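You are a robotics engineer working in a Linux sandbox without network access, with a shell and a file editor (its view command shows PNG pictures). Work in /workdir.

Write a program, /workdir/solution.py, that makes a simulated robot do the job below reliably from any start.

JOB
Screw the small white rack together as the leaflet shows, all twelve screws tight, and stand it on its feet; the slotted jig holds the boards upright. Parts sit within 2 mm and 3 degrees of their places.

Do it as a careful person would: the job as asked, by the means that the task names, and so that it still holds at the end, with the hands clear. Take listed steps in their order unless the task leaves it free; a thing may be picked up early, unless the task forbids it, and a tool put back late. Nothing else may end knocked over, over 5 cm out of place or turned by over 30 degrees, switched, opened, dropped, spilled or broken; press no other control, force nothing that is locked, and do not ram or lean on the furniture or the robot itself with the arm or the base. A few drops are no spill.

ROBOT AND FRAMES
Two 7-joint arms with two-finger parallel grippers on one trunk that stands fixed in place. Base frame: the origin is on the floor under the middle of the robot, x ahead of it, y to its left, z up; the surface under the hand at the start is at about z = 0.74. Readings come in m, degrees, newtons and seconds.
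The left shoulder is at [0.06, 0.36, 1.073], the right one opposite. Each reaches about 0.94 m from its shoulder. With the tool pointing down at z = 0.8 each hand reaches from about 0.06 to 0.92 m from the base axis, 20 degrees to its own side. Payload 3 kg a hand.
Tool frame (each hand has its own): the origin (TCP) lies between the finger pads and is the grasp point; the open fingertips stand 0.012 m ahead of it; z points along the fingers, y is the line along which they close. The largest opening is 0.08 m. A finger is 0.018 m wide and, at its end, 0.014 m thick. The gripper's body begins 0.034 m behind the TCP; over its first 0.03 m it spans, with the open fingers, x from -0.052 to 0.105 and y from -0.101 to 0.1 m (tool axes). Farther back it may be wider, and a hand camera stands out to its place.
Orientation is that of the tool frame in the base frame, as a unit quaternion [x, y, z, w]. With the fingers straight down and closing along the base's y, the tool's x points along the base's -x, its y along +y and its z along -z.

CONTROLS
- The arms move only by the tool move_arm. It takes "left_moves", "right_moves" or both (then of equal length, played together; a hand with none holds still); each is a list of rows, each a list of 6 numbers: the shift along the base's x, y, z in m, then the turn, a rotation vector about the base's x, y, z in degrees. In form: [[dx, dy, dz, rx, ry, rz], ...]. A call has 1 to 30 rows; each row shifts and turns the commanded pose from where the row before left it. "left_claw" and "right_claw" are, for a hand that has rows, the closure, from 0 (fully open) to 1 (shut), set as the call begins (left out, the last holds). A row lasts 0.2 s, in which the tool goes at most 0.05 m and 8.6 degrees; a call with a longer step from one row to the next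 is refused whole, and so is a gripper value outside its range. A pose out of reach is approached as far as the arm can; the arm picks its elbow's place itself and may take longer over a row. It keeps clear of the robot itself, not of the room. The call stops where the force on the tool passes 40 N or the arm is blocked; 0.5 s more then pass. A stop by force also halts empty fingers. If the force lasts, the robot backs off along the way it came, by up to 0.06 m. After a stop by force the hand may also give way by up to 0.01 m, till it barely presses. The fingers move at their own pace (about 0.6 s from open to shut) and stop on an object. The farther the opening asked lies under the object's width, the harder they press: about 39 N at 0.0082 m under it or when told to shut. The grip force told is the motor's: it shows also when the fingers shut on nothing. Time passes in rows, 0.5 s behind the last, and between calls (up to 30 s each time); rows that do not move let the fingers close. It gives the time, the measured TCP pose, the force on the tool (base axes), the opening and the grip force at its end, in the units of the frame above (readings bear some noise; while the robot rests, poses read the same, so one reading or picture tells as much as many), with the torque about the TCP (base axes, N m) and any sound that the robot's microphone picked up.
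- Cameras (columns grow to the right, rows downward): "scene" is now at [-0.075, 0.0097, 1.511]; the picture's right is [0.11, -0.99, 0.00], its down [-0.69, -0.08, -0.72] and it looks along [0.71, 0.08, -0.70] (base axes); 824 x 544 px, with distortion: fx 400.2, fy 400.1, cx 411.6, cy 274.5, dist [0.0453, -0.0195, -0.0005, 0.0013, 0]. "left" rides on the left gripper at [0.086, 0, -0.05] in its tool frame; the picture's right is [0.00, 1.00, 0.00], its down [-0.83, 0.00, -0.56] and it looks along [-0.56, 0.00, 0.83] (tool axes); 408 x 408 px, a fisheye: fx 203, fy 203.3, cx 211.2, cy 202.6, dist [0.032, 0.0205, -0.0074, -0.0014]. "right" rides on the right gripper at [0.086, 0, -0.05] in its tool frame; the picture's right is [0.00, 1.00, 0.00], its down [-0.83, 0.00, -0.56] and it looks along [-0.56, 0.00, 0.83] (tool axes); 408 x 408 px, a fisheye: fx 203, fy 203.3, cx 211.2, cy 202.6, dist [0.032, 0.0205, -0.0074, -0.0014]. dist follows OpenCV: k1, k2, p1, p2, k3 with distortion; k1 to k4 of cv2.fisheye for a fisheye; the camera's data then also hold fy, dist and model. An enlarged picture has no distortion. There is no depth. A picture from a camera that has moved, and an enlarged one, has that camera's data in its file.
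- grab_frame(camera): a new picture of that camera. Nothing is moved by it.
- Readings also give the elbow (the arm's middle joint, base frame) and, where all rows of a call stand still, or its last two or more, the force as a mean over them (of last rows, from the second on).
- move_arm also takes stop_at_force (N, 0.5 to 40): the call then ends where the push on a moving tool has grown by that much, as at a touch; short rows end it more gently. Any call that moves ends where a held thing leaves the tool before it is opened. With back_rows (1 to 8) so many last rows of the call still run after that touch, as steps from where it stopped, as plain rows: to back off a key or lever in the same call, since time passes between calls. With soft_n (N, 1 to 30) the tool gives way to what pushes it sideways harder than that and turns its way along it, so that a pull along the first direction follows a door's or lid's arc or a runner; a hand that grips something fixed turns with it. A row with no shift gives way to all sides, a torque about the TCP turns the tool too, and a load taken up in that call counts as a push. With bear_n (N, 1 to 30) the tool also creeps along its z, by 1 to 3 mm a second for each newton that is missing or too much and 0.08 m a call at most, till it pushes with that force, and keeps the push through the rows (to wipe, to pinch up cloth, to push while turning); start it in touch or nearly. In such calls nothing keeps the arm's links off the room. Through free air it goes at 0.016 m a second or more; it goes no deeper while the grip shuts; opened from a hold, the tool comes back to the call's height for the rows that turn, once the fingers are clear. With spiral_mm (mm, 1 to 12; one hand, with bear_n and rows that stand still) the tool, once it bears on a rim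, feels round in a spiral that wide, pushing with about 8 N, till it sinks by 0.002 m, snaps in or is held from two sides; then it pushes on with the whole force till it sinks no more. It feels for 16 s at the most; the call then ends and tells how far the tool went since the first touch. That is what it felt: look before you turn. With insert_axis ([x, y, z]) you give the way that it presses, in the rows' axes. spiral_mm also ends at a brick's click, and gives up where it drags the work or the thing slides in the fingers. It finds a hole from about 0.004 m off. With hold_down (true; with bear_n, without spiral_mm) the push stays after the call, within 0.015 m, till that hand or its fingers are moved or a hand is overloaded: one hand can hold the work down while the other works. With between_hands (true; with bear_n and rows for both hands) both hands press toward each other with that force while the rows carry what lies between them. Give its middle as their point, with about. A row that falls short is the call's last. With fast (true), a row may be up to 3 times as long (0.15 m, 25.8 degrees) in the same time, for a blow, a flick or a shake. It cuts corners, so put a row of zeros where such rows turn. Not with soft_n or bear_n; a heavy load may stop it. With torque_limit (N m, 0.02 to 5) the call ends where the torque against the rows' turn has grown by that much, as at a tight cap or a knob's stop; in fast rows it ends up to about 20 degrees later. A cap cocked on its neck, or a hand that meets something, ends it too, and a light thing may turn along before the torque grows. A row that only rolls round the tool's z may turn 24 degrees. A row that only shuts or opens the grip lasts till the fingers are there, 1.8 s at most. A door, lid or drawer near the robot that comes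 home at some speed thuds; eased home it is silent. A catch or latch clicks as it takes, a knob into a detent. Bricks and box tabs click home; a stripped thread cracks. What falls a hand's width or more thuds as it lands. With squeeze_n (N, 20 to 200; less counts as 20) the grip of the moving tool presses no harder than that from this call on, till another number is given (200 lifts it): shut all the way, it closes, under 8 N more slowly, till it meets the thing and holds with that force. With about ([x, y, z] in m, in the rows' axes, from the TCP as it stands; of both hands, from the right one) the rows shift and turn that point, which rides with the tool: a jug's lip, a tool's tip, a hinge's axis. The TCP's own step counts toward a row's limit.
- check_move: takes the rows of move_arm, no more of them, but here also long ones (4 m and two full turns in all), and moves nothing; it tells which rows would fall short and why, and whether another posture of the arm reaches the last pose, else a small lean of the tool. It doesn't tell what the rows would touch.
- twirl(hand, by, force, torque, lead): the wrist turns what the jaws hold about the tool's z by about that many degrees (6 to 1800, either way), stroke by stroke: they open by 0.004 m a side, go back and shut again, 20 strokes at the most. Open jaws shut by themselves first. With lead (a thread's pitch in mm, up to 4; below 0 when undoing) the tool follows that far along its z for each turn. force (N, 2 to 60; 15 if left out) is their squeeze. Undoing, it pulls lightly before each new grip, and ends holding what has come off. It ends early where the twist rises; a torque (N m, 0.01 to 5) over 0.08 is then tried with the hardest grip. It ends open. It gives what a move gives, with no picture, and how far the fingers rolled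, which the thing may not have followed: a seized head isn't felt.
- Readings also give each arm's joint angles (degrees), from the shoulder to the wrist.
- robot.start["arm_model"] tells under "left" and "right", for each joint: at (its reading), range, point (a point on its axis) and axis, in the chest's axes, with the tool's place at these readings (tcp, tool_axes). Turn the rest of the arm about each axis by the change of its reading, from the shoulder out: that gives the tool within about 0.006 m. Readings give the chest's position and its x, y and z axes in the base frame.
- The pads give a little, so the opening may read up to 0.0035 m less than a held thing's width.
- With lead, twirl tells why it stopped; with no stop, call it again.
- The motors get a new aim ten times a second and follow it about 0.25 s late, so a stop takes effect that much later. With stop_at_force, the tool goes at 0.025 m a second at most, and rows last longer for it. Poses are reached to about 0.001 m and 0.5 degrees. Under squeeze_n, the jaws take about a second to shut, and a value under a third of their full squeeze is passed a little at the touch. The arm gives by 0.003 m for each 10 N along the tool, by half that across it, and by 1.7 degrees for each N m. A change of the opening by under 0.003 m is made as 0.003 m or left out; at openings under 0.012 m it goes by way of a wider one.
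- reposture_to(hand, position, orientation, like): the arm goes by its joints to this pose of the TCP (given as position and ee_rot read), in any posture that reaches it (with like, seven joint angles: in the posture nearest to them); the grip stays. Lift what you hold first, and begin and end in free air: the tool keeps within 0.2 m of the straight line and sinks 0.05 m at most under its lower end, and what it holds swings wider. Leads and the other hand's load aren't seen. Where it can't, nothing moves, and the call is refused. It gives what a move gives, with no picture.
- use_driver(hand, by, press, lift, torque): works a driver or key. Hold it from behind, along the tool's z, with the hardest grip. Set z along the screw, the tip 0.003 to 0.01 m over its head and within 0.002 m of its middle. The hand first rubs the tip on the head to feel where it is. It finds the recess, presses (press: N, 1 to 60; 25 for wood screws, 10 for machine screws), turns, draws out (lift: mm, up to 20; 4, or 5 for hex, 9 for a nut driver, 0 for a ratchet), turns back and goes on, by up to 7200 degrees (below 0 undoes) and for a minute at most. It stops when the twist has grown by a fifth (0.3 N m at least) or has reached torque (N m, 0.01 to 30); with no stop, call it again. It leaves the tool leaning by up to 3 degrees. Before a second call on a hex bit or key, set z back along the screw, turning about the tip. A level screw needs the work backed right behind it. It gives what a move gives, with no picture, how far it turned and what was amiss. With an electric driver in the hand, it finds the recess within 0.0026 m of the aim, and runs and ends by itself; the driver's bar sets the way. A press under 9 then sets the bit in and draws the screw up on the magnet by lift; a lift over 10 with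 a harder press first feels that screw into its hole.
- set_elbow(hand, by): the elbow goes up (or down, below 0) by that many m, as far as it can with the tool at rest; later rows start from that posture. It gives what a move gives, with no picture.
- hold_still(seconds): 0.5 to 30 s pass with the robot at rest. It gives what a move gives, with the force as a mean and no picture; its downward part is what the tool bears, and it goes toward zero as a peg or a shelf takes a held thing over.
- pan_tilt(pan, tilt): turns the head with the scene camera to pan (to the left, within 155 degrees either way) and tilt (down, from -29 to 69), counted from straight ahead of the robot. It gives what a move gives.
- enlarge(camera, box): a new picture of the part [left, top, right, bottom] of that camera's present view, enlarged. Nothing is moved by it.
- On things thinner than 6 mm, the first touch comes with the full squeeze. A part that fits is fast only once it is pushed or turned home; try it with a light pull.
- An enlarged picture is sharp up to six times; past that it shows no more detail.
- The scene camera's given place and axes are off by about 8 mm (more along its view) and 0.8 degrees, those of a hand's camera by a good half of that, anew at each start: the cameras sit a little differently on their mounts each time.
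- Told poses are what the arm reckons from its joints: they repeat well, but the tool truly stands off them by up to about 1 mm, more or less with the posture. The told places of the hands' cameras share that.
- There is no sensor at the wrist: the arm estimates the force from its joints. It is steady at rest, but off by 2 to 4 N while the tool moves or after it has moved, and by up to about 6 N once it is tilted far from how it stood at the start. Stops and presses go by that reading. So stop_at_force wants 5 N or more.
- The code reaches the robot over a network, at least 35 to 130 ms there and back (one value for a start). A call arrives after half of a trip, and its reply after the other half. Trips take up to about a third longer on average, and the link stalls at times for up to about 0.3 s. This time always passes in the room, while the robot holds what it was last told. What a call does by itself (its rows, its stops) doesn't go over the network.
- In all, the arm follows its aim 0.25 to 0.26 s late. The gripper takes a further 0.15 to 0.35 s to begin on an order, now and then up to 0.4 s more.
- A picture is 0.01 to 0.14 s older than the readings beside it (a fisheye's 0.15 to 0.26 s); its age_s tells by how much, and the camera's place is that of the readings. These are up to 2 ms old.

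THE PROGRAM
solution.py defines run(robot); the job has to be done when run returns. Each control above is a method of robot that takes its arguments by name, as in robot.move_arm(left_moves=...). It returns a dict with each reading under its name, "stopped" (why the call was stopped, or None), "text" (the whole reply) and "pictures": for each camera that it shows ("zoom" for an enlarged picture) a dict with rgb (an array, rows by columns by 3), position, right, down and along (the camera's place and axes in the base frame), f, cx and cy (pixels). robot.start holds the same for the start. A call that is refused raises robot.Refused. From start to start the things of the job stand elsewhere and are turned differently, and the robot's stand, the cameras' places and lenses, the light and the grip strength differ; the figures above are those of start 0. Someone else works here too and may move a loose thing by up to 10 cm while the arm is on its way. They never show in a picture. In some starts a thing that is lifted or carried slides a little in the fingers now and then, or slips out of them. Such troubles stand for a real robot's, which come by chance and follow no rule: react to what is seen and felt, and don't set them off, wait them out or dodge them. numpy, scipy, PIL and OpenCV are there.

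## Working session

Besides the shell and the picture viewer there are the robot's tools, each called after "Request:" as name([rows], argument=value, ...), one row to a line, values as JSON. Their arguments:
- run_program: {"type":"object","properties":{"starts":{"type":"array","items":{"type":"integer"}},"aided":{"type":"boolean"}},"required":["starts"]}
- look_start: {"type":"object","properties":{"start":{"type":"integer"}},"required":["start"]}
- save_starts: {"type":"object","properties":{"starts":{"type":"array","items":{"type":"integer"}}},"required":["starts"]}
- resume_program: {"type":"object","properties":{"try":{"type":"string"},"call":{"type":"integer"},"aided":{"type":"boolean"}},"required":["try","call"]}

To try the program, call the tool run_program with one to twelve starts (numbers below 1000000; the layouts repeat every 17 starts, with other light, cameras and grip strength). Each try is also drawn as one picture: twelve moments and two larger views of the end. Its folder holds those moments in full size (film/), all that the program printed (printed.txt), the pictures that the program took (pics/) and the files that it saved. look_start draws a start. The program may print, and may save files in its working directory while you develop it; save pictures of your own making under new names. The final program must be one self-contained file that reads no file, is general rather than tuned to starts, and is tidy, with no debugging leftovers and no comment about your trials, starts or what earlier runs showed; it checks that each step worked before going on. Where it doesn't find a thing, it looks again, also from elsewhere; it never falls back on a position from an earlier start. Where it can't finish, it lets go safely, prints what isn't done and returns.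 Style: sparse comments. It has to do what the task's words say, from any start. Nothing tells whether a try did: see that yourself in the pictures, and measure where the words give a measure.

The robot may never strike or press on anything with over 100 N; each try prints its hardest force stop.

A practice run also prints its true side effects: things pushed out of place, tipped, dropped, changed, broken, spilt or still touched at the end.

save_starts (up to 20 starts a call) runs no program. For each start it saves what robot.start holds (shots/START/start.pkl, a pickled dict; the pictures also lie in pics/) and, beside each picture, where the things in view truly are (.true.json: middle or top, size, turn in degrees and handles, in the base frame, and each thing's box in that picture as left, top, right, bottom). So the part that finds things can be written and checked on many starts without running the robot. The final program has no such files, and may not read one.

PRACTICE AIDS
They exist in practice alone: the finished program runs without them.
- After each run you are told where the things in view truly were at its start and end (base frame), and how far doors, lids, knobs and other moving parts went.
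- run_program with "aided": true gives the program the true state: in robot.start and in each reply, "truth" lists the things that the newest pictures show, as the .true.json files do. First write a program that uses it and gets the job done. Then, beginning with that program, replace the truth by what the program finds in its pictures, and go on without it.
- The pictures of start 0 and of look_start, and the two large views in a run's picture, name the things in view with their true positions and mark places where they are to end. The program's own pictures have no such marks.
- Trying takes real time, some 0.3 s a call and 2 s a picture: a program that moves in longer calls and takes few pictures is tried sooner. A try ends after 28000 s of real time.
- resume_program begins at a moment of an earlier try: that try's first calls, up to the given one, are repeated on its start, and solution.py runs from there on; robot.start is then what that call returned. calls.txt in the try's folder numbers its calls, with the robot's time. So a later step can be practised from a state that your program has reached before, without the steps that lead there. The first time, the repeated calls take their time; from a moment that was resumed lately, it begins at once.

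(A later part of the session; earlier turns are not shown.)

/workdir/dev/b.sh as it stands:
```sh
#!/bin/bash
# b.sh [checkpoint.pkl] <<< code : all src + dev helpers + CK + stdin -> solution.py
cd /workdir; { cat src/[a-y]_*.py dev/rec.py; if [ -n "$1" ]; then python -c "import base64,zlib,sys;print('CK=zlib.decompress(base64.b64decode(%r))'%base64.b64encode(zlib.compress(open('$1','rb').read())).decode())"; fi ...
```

```bash
cd /workdir; wc -l src/*.py; ls runs | tail -20; cat dev/full.sh; cat /tmp/n.sh; cat /tmp/v.py; cat /tmp/mv.py
```

```text
   203 src/a_geometry.py
   255 src/b_arm.py
    56 src/c_view.py
   125 src/d_shapes.py
   195 src/e_find.py
   111 src/e_screws.py
   221 src/f_bench.py
   166 src/g_stock.py
   223 src/h_parts.py
    62 src/h_tool.py
   507 src/i_screws.py
   183 src/j_driving.py
   157 src/k_rack.py
  2464 total
049_start56
049_start57
049_start58
049_start61
049_start62
049_start64
049_start66
049_start67
050_start51
050_start52
050_start53
050_start55
050_start57
050_start58
050_start59
050_start60
050_start63
050_start64
050_start65
050_start66
#!/bin/bash
# full.sh [ck first-step [last-step]] : dev build that runs the steps with checkpoints
cd /workdir
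dev/b.sh $1 <<EOT
def run(robot):
    j=restore(robot,CK) if 'CK' in globals() else fresh(robot,Builder)
    def go():
        steps=j.steps()
        for k in range(${2:-0},${3:-14}):
            name,step,tries=steps[k]; j.robot.tag=f's{k}'; j.note('STEP',k,name,'cpu',round(time.process_time()),'wall',time.strftime('%H:%M:%S'))
            j.persist(step,tries=tries)
            checkpoint(j,k+1)
        print('DONE')
    guarded(j,go)
EOT
#!/bin/bash
# n.sh RUN from-call to-call [width]
awk -v a=$2 -v b=$3 '{n=substr($2,2)+0; if(n>=a&&n<=b)print}' /workdir/runs/$1/notes.txt | grep -v " elbow " | sed 's/np.float64//g; s/stopped in row \([0-9]*\).*as was asked[^[]*/STOP\1 /' | cut -c1-${4:-170}
exec(open('/workdir/dev/off.py').read())
run=glob.glob(f'/workdir/runs/{sys.argv[1]}')[0]; ns=list(map(int,sys.argv[2].split(','))); word=sys.argv[3] if len(sys.argv)>3 else None
L=pickle.load(open(f'{run}/log.pkl','rb')); fs=sorted(glob.glob(f'{run}/pics/*zoom.png'),key=lambda f:int(os.path.basename(f).split('_')[0]))[-len(L):]
ims=[]
for l,f in zip(L,fs):
    if l['n'] in ns:
        im=cv2.imread(f); im=cv2.resize(im,(int(400*im.shape[1]/im.shape[0]),400),interpolation=cv2.INTER_AREA); cv2.putText(im,str(l['n']),(5,20),0,0.7,(0,255,255),2); ims.append(im)
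        if word: print(l['n'],[(t['centre'],t.get('yaw'),t.get('tilt')) for t in l['truth'] or [] if any(w in t['name'] for w in word.split(',')) and 'size' in t])
tile(ims,3)
import pickle,glob,sys,numpy as np
for run in sorted(glob.glob(f'/workdir/runs/{sys.argv[1]}_*')):
    L=pickle.load(open(f'{run}/log.pkl','rb')); last={}; out=[]
    for l in L:
        for t in l['truth'] or []:
            if 'size' not in t or not any(w in t['name'] for w in sys.argv[2].split(',')): continue
            c=np.array(t['centre']); k=t['name']
            if k in last and (np.linalg.norm(c-last[k][0])>0.004 or abs((t['yaw']-last[k][1]+90)%180-90)>2) and c[2]<0.79 and last[k][0][2]<0.79:
                out.append(f"{k[:14]} #{last[k][2]}-{l['n']} {l['tag']} d{((c-last[k][0])*1e3).round().astype(int).tolist()} y{t['yaw']-last[k][1]:.0f}")
            last[k]=(c,t['yaw'],l['n'])
    print(run[-2:],' | '.join(out[:7]))
print({t['name'] for l in L for t in l['truth'] or []})
```

```bash
cd /workdir; cat src/a_geometry.py src/b_arm.py src/c_view.py
```

```text
"""Assemble the desk rack: boards into the jig, frames on top, twelve screws, then stand it up."""
import contextlib
import itertools

import cv2
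import numpy as np
from scipy.optimize import least_squares
from scipy.spatial.transform import Rotation

X, Y, Z = np.eye(3)


class Trouble(Exception):
    """A step did not work out."""


class Bump(Trouble):
    """A move was stopped or fell short."""


class Lost(Trouble):
    """The held thing left the fingers."""


class Failure(Exception):
    """A step that the job needs has failed for good."""


# ---------------------------------------------------------------- geometry

def unit(v):
    v = np.asarray(v, float)
    return v / np.linalg.norm(v, axis=-1, keepdims=True)


def wrap(degrees, period=360):
    return (degrees + period / 2) % period - period / 2


def whole_steps(values, step):
    return np.round(values / step - 0.05 * np.sign(values)) * step


def spin(degrees):
    return Rotation.from_rotvec(np.asarray(degrees, float), degrees=True).as_matrix()


def spin_of(matrix):
    return Rotation.from_matrix(matrix).as_rotvec(degrees=True)


def spin_between(a, b):
    axis = np.cross(unit(a), unit(b))
    sine = np.linalg.norm(axis)
    return spin(axis / max(sine, 1e-12) * np.degrees(np.arctan2(sine, unit(a) @ unit(b))))


def heading(v):
    return np.degrees(np.arctan2(v[1], v[0]))


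def level(yaw):
    return np.array([np.cos(np.radians(yaw)), np.sin(np.radians(yaw)), 0.0])


def attitude(yaw=0, tilt=0, roll=0):
    """Fingers down, pitched toward the heading; with roll 0 the camera is on the near side."""
    return spin(Z * yaw) @ spin(-Y * tilt) @ np.diag([-1.0, 1, -1]) @ spin(Z * roll)


class Pose:
    def __init__(self, p=(0, 0, 0), R=None):
        self.p = np.array(p, float)
        self.R = np.eye(3) if R is None else np.array(R, float)

    @staticmethod
    def flat(x, y, z, yaw):
        return Pose((x, y, z), spin(Z * yaw))

    @staticmethod
    def holding(local, place, R):
        """The pose with axes R that has its point `local` at `place`."""
        return Pose(np.asarray(place) - R @ np.asarray(local), R)

    def __call__(self, points):
        return self.p + np.asarray(points, float) @ self.R.T

    def __matmul__(self, other):
        return Pose(self(other.p), self.R @ other.R)

    def __add__(self, shift):
        return Pose(self.p + shift, self.R)

    def __sub__(self, shift):
        return Pose(self.p - shift, self.R)

    @property
    def yaw(self):
        return heading(self.R[:, 0])

    def local(self, points):
        return (np.asarray(points, float) - self.p) @ self.R

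    def inverse(self):
        return Pose(-self.p @ self.R, self.R.T)

    def at_height(self, z):
        return Pose((self.p[0], self.p[1], z), self.R)

    def turned(self, R, about=None):
        about = self.p if about is None else about
        return Pose(about + R @ (self.p - about), R @ self.R)

    def back(self, distance):
        return self - self.R[:, 2] * distance

    def nudged(self, six):
        """Shifted (m) and turned (degrees) in its own axes."""
        return self @ Pose(six[:3], spin(six[3:]))

    def apart(self, other):
        return np.linalg.norm(other.p - self.p), np.linalg.norm(spin_of(other.R @ self.R.T))

    def toward(self, other, step, turn, about=(0, 0, 0)):
        """Poses on the way to another; the own point `about` goes straight."""
        start, end, twist = self(about), other(about), spin_of(other.R @ self.R.T)
        angle = np.linalg.norm(twist)
        way = np.linalg.norm(end - start) + np.radians(angle) * np.linalg.norm(about)
        count = max(1, int(np.ceil(max(way / step, angle / turn))))
        return [Pose.holding(about, start + (end - start) * k, spin(twist * k) @ self.R)
                for k in np.arange(1, count + 1) / count]


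class Boxes:
    """Oriented boxes: middles, axes and half sizes."""

    def __init__(self, *spans):
        spans = np.array(spans, float).reshape(-1, 3, 2)
        self.c, self.h = spans.mean(2), np.ptp(spans, axis=2) / 2
        self.R = np.tile(np.eye(3), (len(spans), 1, 1))

    @staticmethod
    def of(c, R, h):
        boxes = Boxes()
        boxes.c, boxes.R, boxes.h = c, R, h
        return boxes

    def __add__(self, other):
        return Boxes.of(*(np.concatenate([getattr(self, k), getattr(other, k)]) for k in 'cRh'))

    def at(self, pose):
        return Boxes.of(pose(self.c), pose.R @ self.R, self.h)

    def grown(self, margin):
        return Boxes.of(self.c, self.R, self.h + margin)

    def near(self, point, distance):
        outside = np.maximum(abs(np.einsum('bki,bk->bi', self.R, point - self.c)) - self.h, 0)
        keep = np.linalg.norm(outside, axis=1) < distance
        return Boxes.of(self.c[keep], self.R[keep], self.h[keep])

    def corners(self):
        signs = np.array(list(itertools.product((-1, 1), repeat=3)))
        return (self.c[:, None] + np.einsum('bij,bkj->bki', self.R, self.h[:, None] * signs)).reshape(-1, 3)

    def gap(self, other):
        """A lower bound of the distance to the other boxes, by separating axes."""
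        if not len(self.c) or not len(other.c):
            return 1.0
        C = np.einsum('aki,bkj->abij', self.R, other.R)
        t = np.einsum('aki,abk->abi', self.R, other.c[None] - self.c[:, None])
        A, ha, hb = abs(C), self.h[:, None], other.h[None]
        gaps = np.maximum((abs(t) - ha - (A * hb[:, :, None]).sum(3)).max(2),
                          (abs((C * t[..., None]).sum(2)) - hb - (A * ha[..., None]).sum(2)).max(2))
        a, b = np.nonzero(gaps < 0.03)
        if len(a):
            C, A, t, ha, hb = C[a, b], A[a, b], t[a, b, :, None], self.h[a, :, None], other.h[b, None]
            i, j = [1, 2, 0], [2, 0, 1]
            cross = (abs(t[:, j] * C[:, i] - t[:, i] * C[:, j]) - ha[:, i] * A[:, j] - ha[:, j] * A[:, i]
                     - hb[..., i] * A[..., j] - hb[..., j] * A[..., i])
            sine = np.sqrt(np.maximum(1 - C * C, 0))
            cross = np.where(sine > 0.02, cross / np.maximum(sine, 0.02), -1)
            gaps[a, b] = np.maximum(gaps[a, b], cross.max((1, 2)))
        return gaps.min()

    def edges(self):
        """Each edge as its two ends and the outward normals of its two faces."""
        found = []
        for c, R, h in zip(self.c, self.R, self.h):
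            for axis, s, t in itertools.product(range(3), (-1, 1), (-1, 1)):
                i, j = (axis + 1) % 3, (axis + 2) % 3
                middle = c + s * h[i] * R[:, i] + t * h[j] * R[:, j]
                found.append([middle - h[axis] * R[:, axis], middle + h[axis] * R[:, axis], s * R[:, i], t * R[:, j]])
        return np.array(found)

    def hide(self, eye, points):
        """Which of the points lie behind a box, seen from the eye; a box right at the eye is the camera's own."""
        start = np.einsum('bki,bk->bi', self.R, eye - self.c)[None]
        way = np.einsum('bki,nk->nbi', self.R, points - eye)
        way = np.where(abs(way) < 1e-9, 1e-9, way)
        near, far = (-self.h + 3e-4 - start) / way, (self.h - 3e-4 - start) / way
        enter, leave = np.minimum(near, far).max(2), np.maximum(near, far).min(2)
        return ((enter < leave) & (enter < 1) & (enter * np.linalg.norm(way, axis=2) > 0.015)).any(1)


# ---------------------------------------------------------------- the arms

JOINT_RANGE = np.array([[-164, 164], [-99, 99], [-164, 164], [38, 174], [-164, 164], [-33, 179], [-209, 119.0]])
UPPER_ARM, FOREARM, WRIST = np.array([[0.0825, 0, 0.316], [-0.0825, 0, 0.384], [-0.088, 0, 0.207]])
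FINGERTIP = 0.012
SHUT, OPEN = 0.0003, 0.08
CAMERA = Pose((0.0863, 0, -0.0506), spin(-Y * 34.24) @ spin(Z * 90))
HAND = Boxes([(-0.022, 0.022), (-0.104, 0.104), (-0.07, -0.0355)],
             [(-0.029, 0.029), (-0.104, 0.104), (-0.15, -0.07)],
             [(-0.053, -0.02), (-0.018, 0.018), (-0.084, -0.044)],
             [(0.02, 0.085), (-0.009, 0.009), (-0.1, -0.068)],
             [(-0.046, 0.046), (-0.046, 0.046), (-0.3, -0.11)]
             ) + Boxes([(-0.0135, 0.0135), (-0.0135, 0.0135), (-0.026, -0.004)]).at(CAMERA)
FINGER = Boxes([(-0.009, 0.009), (0, 0.0148), (-0.006, FINGERTIP)],
               [(-0.01, 0.01), (0, 0.02), (-0.016, -0.006)],
               [(-0.0105, 0.0105), (0, 0.026), (-0.034, -0.016)])


def fingers(width):
    middles = FINGER.c + Y * width / 2
    return Boxes.of(middles, FINGER.R, FINGER.h) + Boxes.of(middles * [1, -1, 1], FINGER.R, FINGER.h)


def reach_down(R):
    """How far the fingers reach below the TCP in this attitude."""
    return -fingers(0).at(Pose(R=R)).corners()[:, 2].min()


def turn_z(angle):
    c, s, zero = np.cos(angle), np.sin(angle), np.zeros_like(angle)
    return np.stack([c, -s, zero, s, c, zero, zero, zero, zero + 1], -1).reshape(np.shape(angle) + (3, 3))


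def turn_y(angle):
    c, s, zero = np.cos(angle), np.sin(angle), np.zeros_like(angle)
    return np.stack([c, zero, s, zero, zero + 1, zero, -s, zero, c], -1).reshape(np.shape(angle) + (3, 3))


class Linkage:
    """Kinematics of one arm; sign is +1 for the right one."""

    def __init__(self, sign):
        self.sign = sign
        self.shoulder = np.array([0.06, -0.36 * sign, 1.073])

    def frames(self, joints):
        q, s = np.radians(joints), self.sign
        upper = turn_z(s * q[0]) @ turn_y(q[1]) @ turn_z(s * q[2])
        fore = upper @ turn_y(q[3])
        last = fore @ turn_z(s * q[4]) @ turn_y(q[5])
        elbow = self.shoulder + upper @ UPPER_ARM
        wrist = elbow + fore @ FOREARM
        return (Pose(wrist, fore), Pose(wrist, fore @ turn_z(s * q[4])), Pose(wrist, last),
                Pose(wrist + last @ WRIST, last @ turn_z(s * q[6])))

    def boxes(self, joints):
        fore, tube, last, _ = self.frames(joints)
        side = sorted(self.sign * np.array([-0.06, 0.125]))
        return (Boxes([(-0.06, 0.15), (-0.08, 0.08), (-0.45, -0.22)]).at(fore)
                + Boxes([(-0.058, 0.058), side, (-0.24, 0.04)], [(-0.04, 0.04), side, (0.04, 0.055)]).at(tube)
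                + Boxes([(-0.09, 0.05), (-0.05, 0.05), (-0.05, 0.055)]).at(last))

    def postures(self, pose, margin=4):
        """All joint sets that reach the pose, one for each step of the last joint."""
        s, q7 = self.sign, np.radians(np.arange(-208, 119, 1.0))
        last = pose.R @ turn_z(-s * q7)
        back = np.einsum('nij,ni->nj', last, self.shoulder - pose.p + last @ WRIST)
        a, b = np.linalg.norm(UPPER_ARM), np.linalg.norm(FOREARM)
        cosine = ((back * back).sum(1) - a * a - b * b) / (2 * a * b)
        q4 = np.arccos(np.clip(cosine, -1, 1)) + np.arcsin(UPPER_ARM[0] / a) - np.arcsin(FOREARM[0] / b)
        seen = -FOREARM - turn_y(-q4) @ UPPER_ARM
        share = seen[:, 2] / np.hypot(back[:, 0], back[:, 2])
        good = (abs(cosine) < 1) & (abs(share) < 1)
        q7, last, back, q4, seen, share = (v[good] for v in (q7, last, back, q4, seen, share))
        found = []
        for branch in (1, -1):
            q6 = np.arctan2(-back[:, 0], back[:, 2]) + branch * np.arccos(share)
            u = np.einsum('nij,nj->ni', turn_y(q6), back)
            q5 = np.arctan2(seen[:, 1], seen[:, 0]) - np.arctan2(u[:, 1], u[:, 0])
            upper = last @ turn_y(-q6) @ turn_z(-q5) @ turn_y(-q4)
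            for e in (1, -1):
                found.append(np.c_[s * np.arctan2(e * upper[:, 1, 2], e * upper[:, 0, 2]),
                                   e * np.arccos(np.clip(upper[:, 2, 2], -1, 1)),
                                   s * np.arctan2(e * upper[:, 2, 1], -e * upper[:, 2, 0]), q4, s * q5, q6, q7])
        joints = np.degrees(np.vstack(found))
        joints[:, :6] = wrap(joints[:, :6])
        return joints[((joints > JOINT_RANGE[:, 0] + margin) & (joints < JOINT_RANGE[:, 1] - margin)).all(1)]

    def easy(self, pose, margin=4):
        """The posture with the elbow up and the wrist unflipped, or None."""
        joints = self.postures(pose, margin)
        # With the upper arm upright, the first joint can stand in for the third.
        twist = np.radians(joints[:, 2])
        upright = (abs(joints[:, 1] * np.sin(twist)) < 0.6) & (abs(joints[:, 1]) < 5)
        joints[upright, :3] = np.c_[wrap(joints[:, 0] + joints[:, 2]), joints[:, 1] * np.cos(twist), 0 * twist][upright]
        joints = joints[(abs(joints[:, 4]) < 75) & (abs(joints[:, 2]) < 50) & (abs(joints[:, 0]) < 75)]
        return joints[(joints[:, 2] ** 2 + 0.1 * joints[:, 4] ** 2).argmin()] if len(joints) else None

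    def roomy(self, pose):
        """Postures far from the joints' limits and from a straight wrist, the best first."""
        joints = self.postures(pose)
        slack = np.minimum(joints - JOINT_RANGE[:, 0], JOINT_RANGE[:, 1] - joints)
        cost = ((np.maximum(30 - slack, 0) ** 2).sum(1) + np.maximum(30 - joints[:, 5], 0) ** 2
                + 0.1 * joints[:, 2] ** 2 + 0.05 * joints[:, 0] ** 2)
        return joints[cost.argsort()]

    def nearest(self, pose, start):
        joints = self.postures(pose, 1)
        return joints[((joints - start) ** 2).sum(1).argmin()] if len(joints) else None


class Arm:
    def __init__(self, bench, side):
        self.bench, self.side = bench, side
        self.links = Linkage(1 if side == 'right' else -1)
        self.mount = CAMERA
        self.held, self.grip, self.held_width, self.taken = None, Pose(), 0.0, Pose()
        self.offset = np.zeros(3)
        self.aim = self.told

    def reading(self, name):
        return self.bench.state[f'{self.side}_{name}']

    @property
    def told(self):
        return Pose(self.offset + self.reading('position'), Rotation.from_quat(self.reading('ee_rot')).as_matrix())

    @property
    def joints(self):
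        return np.array(self.reading('joint angles'))

    @property
    def flipped(self):
        return abs(self.joints[4]) > 85 or abs(self.joints[2]) > 60

    @property
    def width(self):
        return self.reading('grip_width')

    @property
    def force(self):
        return np.array(self.reading('ft_force'))

    def hand(self, pose, width=None, load=True):
        load = self.held.shape.solid.at(self.grip) if self.held and load else Boxes()
        return (HAND + fingers(self.width if width is None else width) + load).at(pose)

    def carrying(self, pose):
        """The tool pose that puts the held thing at a pose."""
        return pose @ self.grip.inverse()

    def check_hold(self):
        """Keep the held thing's pose up to date; one that has slipped out is taken to have dropped straight down."""
        thing = self.held
        if thing:
            thing.pose = self.told @ self.grip
            if self.width < 0.55 * self.held_width:
                self.held, thing.pose = None, Pose(thing.pose.p, self.taken.R).at_height(self.taken.p[2])
                raise Lost(f'the {thing.shape.name} slipped from the {self.side} hand')

    def hold(self, thing, tool):
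        self.held, self.grip, self.held_width, self.taken = thing, tool.inverse() @ thing.pose, self.width, thing.pose

    def take(self, thing, width):
        """Shut the fingers on a thing that is so wide."""
        opening = self.width
        for rest in (1, 5):
            self.move(width=0, rest=rest, squeeze_n=200)
            if -0.004 < self.width - width < 0.002:
                return self.hold(thing, self.told)
        missed = Trouble(f'the fingers missed the {thing.shape.name} (opening {self.width * 1000:.1f} mm)')
        self.move(width=opening, rest=5)
        self.back_off(-self.aim.R[:, 2] * 0.05, step=0.012)
        raise missed

    def release(self, width):
        self.check_hold()
        self.held = None
        self.move(width=width)

    def body(self):
        return self.hand(self.told) + self.links.boxes(self.joints)

    def move(self, *poses, width=None, step=0.045, turn=8.0, rest=0, about=(0, 0, 0), feel=False, **options):
        """Go through the poses. With `feel`, a stop is told instead of raised."""
        path = [self.aim]
        for pose in poses:
            path += path[-1].toward(pose, step, turn, about)
        rows = [[*map(float, b.p - a.p), *map(float, spin_of(b.R @ a.R.T))] for a, b in zip(path, path[1:])]
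        rows += [[0.0] * 6] * max(rest, 0 if rows else 1)
        if width is not None:
            options[f'{self.side}_claw'] = float(np.clip(1 - width / OPEN, 0, 1))
        for first in range(0, len(rows), 30):
            stopped = self.bench.call('move_arm', **{f'{self.side}_moves': rows[first:first + 30]}, **options)['stopped']
            self.aim = self.told if stopped or 'bear_n' in options else path[min(first + 30, len(path) - 1)]
            self.check_hold()
            if stopped:
                if feel:
                    return stopped
                raise Bump(stopped)
        distance, angle = self.aim.apart(self.told)
        if not feel and (distance > 0.012 or angle > 5):
            self.aim = self.told
            raise Bump(f'the {self.side} arm fell short by {distance * 1000:.0f} mm, {angle:.0f} degrees')
        return None

    def settle(self, goal, about=(0, 0, 0), tries=2):
        """Close in on a pose by the steady camera data; the arm goes in steps of 1 mm and half a degree."""
        for _ in range(tries):
            now = self.exact()
            twist = whole_steps(spin_of(goal.R @ now.R.T), 0.5)
            shift = whole_steps(goal(about) - now.turned(spin(twist))(about), 0.001)
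            if not twist.any() and not shift.any():
                return
            self.move(self.aim.turned(spin(twist)) + shift, step=0.01, rest=2)

    def back_off(self, shift, **options):
        """Leave a contact, where the commanded pose has run ahead of the tool."""
        self.move(self.aim + shift, feel=True, **options)
        self.aim = self.told

    def raise_elbow(self):
        """A wrist that straightens flips over unless the elbow is up."""
        easy = self.links.easy(self.aim)
        if easy is not None and abs(self.joints - easy)[[2, 4]].min() > 10:
            before = self.joints
            self.bench.call('set_elbow', hand=self.side, by=0.3)
            self.bench.note('elbow', before, self.joints, easy, (self.told.p - self.aim.p) * 1e3)
            self.check_hold()

    def reposture(self, pose, joints):
        reply = self.bench.call('reposture_to', hand=self.side, position=(pose.p - self.offset).tolist(),
                                orientation=Rotation.from_matrix(pose.R).as_quat().tolist(), like=joints.tolist())
        self.aim = self.told
        self.check_hold()
        if reply['stopped']:
            raise Bump(reply['stopped'])

    def look(self, points, pad=8):
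        """An enlarged picture of the hand camera that takes in the points."""
        lens = self.bench.lens[self.side]
        local = (self.told @ self.mount).local(np.reshape(points, (-1, 3)))
        radius = np.hypot(local[:, 0], local[:, 1]) + 1e-9
        angle = np.minimum(np.arctan2(radius, local[:, 2]), 1.2)
        angle *= 1 + sum(k * angle ** (2 * n + 2) for n, k in enumerate(lens['dist']))
        pixels = np.array([lens['cx'], lens['cy']]) + lens['f'] * local[:, :2] * (angle / radius)[:, None]
        view = View(self.bench.enlarge(self.side, pixels, pad), self.mount)
        self.offset += view.tool.p - self.told.p
        return view

    def exact(self):
        """The tool's pose by the camera's data, which are steadier than the readings."""
        return self.look(self.told(Z * FINGERTIP)).tool


# ---------------------------------------------------------------- pictures

class View:
    """An undistorted picture with its camera's pose."""

    def __init__(self, picture, mount=None):
        self.rgb = np.asarray(picture['rgb'])
        self.f, self.c = picture['f'], np.array([picture['cx'], picture['cy']])
        axes = np.c_[picture['right'], picture['down'], picture['along']]
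        self.pose = Pose(picture['position'], Rotation.from_matrix(axes).as_matrix())
        self.tool = self.pose @ CAMERA.inverse()
        if mount is not None:
            self.pose = self.tool @ mount
        self.log = np.log(self.rgb.astype(np.float32) + 12)

    def project(self, points):
        local = self.pose.local(points)
        return self.c + self.f * local[..., :2] / np.maximum(local[..., 2:], 1e-4)

    def rays(self, pixels):
        flat = (np.asarray(pixels, float) - self.c) / self.f
        return unit(np.concatenate([flat, np.ones_like(flat[..., :1])], -1) @ self.pose.R.T)

    def hit(self, pixels, point, normal=Z):
        """Where the pixels' rays meet a plane."""
        rays = self.rays(pixels)
        return self.pose.p + rays * (((point - self.pose.p) @ normal) / (rays @ normal))[..., None]

    def sees(self, points, border=2):
        pixels = self.project(points)
        return ((pixels > border) & (pixels < np.array(self.rgb.shape[1::-1]) - 1 - border)).all(-1)

    def scale(self, point):
        """Pixels to the metre at a point."""
        return self.f / self.pose.local(point)[..., 2]

    def sample(self, pixels, image=None):
        pixels = np.asarray(pixels, np.float32)
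        return cv2.remap(self.log if image is None else image, pixels[..., 0], pixels[..., 1], cv2.INTER_LINEAR,
                         borderMode=cv2.BORDER_REPLICATE)

    def plan(self, points):
        """The picture (log of RGB) at a grid of points, smoothed to suit the grid."""
        rows, columns = points.shape[:2]
        pitch = np.linalg.norm(points[0, 1] - points[0, 0]) * abs(self.scale(points[rows // 2, columns // 2]))
        image = cv2.GaussianBlur(self.log, (0, 0), min(0.4 * pitch, 5)) if pitch > 1.3 else None
        return self.sample(self.project(points), image)


def grid(pose, half, pitch):
    """Points on the pose's xy plane; rows run along its y, columns along its x."""
    nx, ny = (int(round(h / pitch)) for h in np.broadcast_to(half, 2))
    y, x = np.mgrid[-ny:ny + 1, -nx:nx + 1] * pitch
    return pose(np.dstack([x, y, np.zeros_like(x)]))
```

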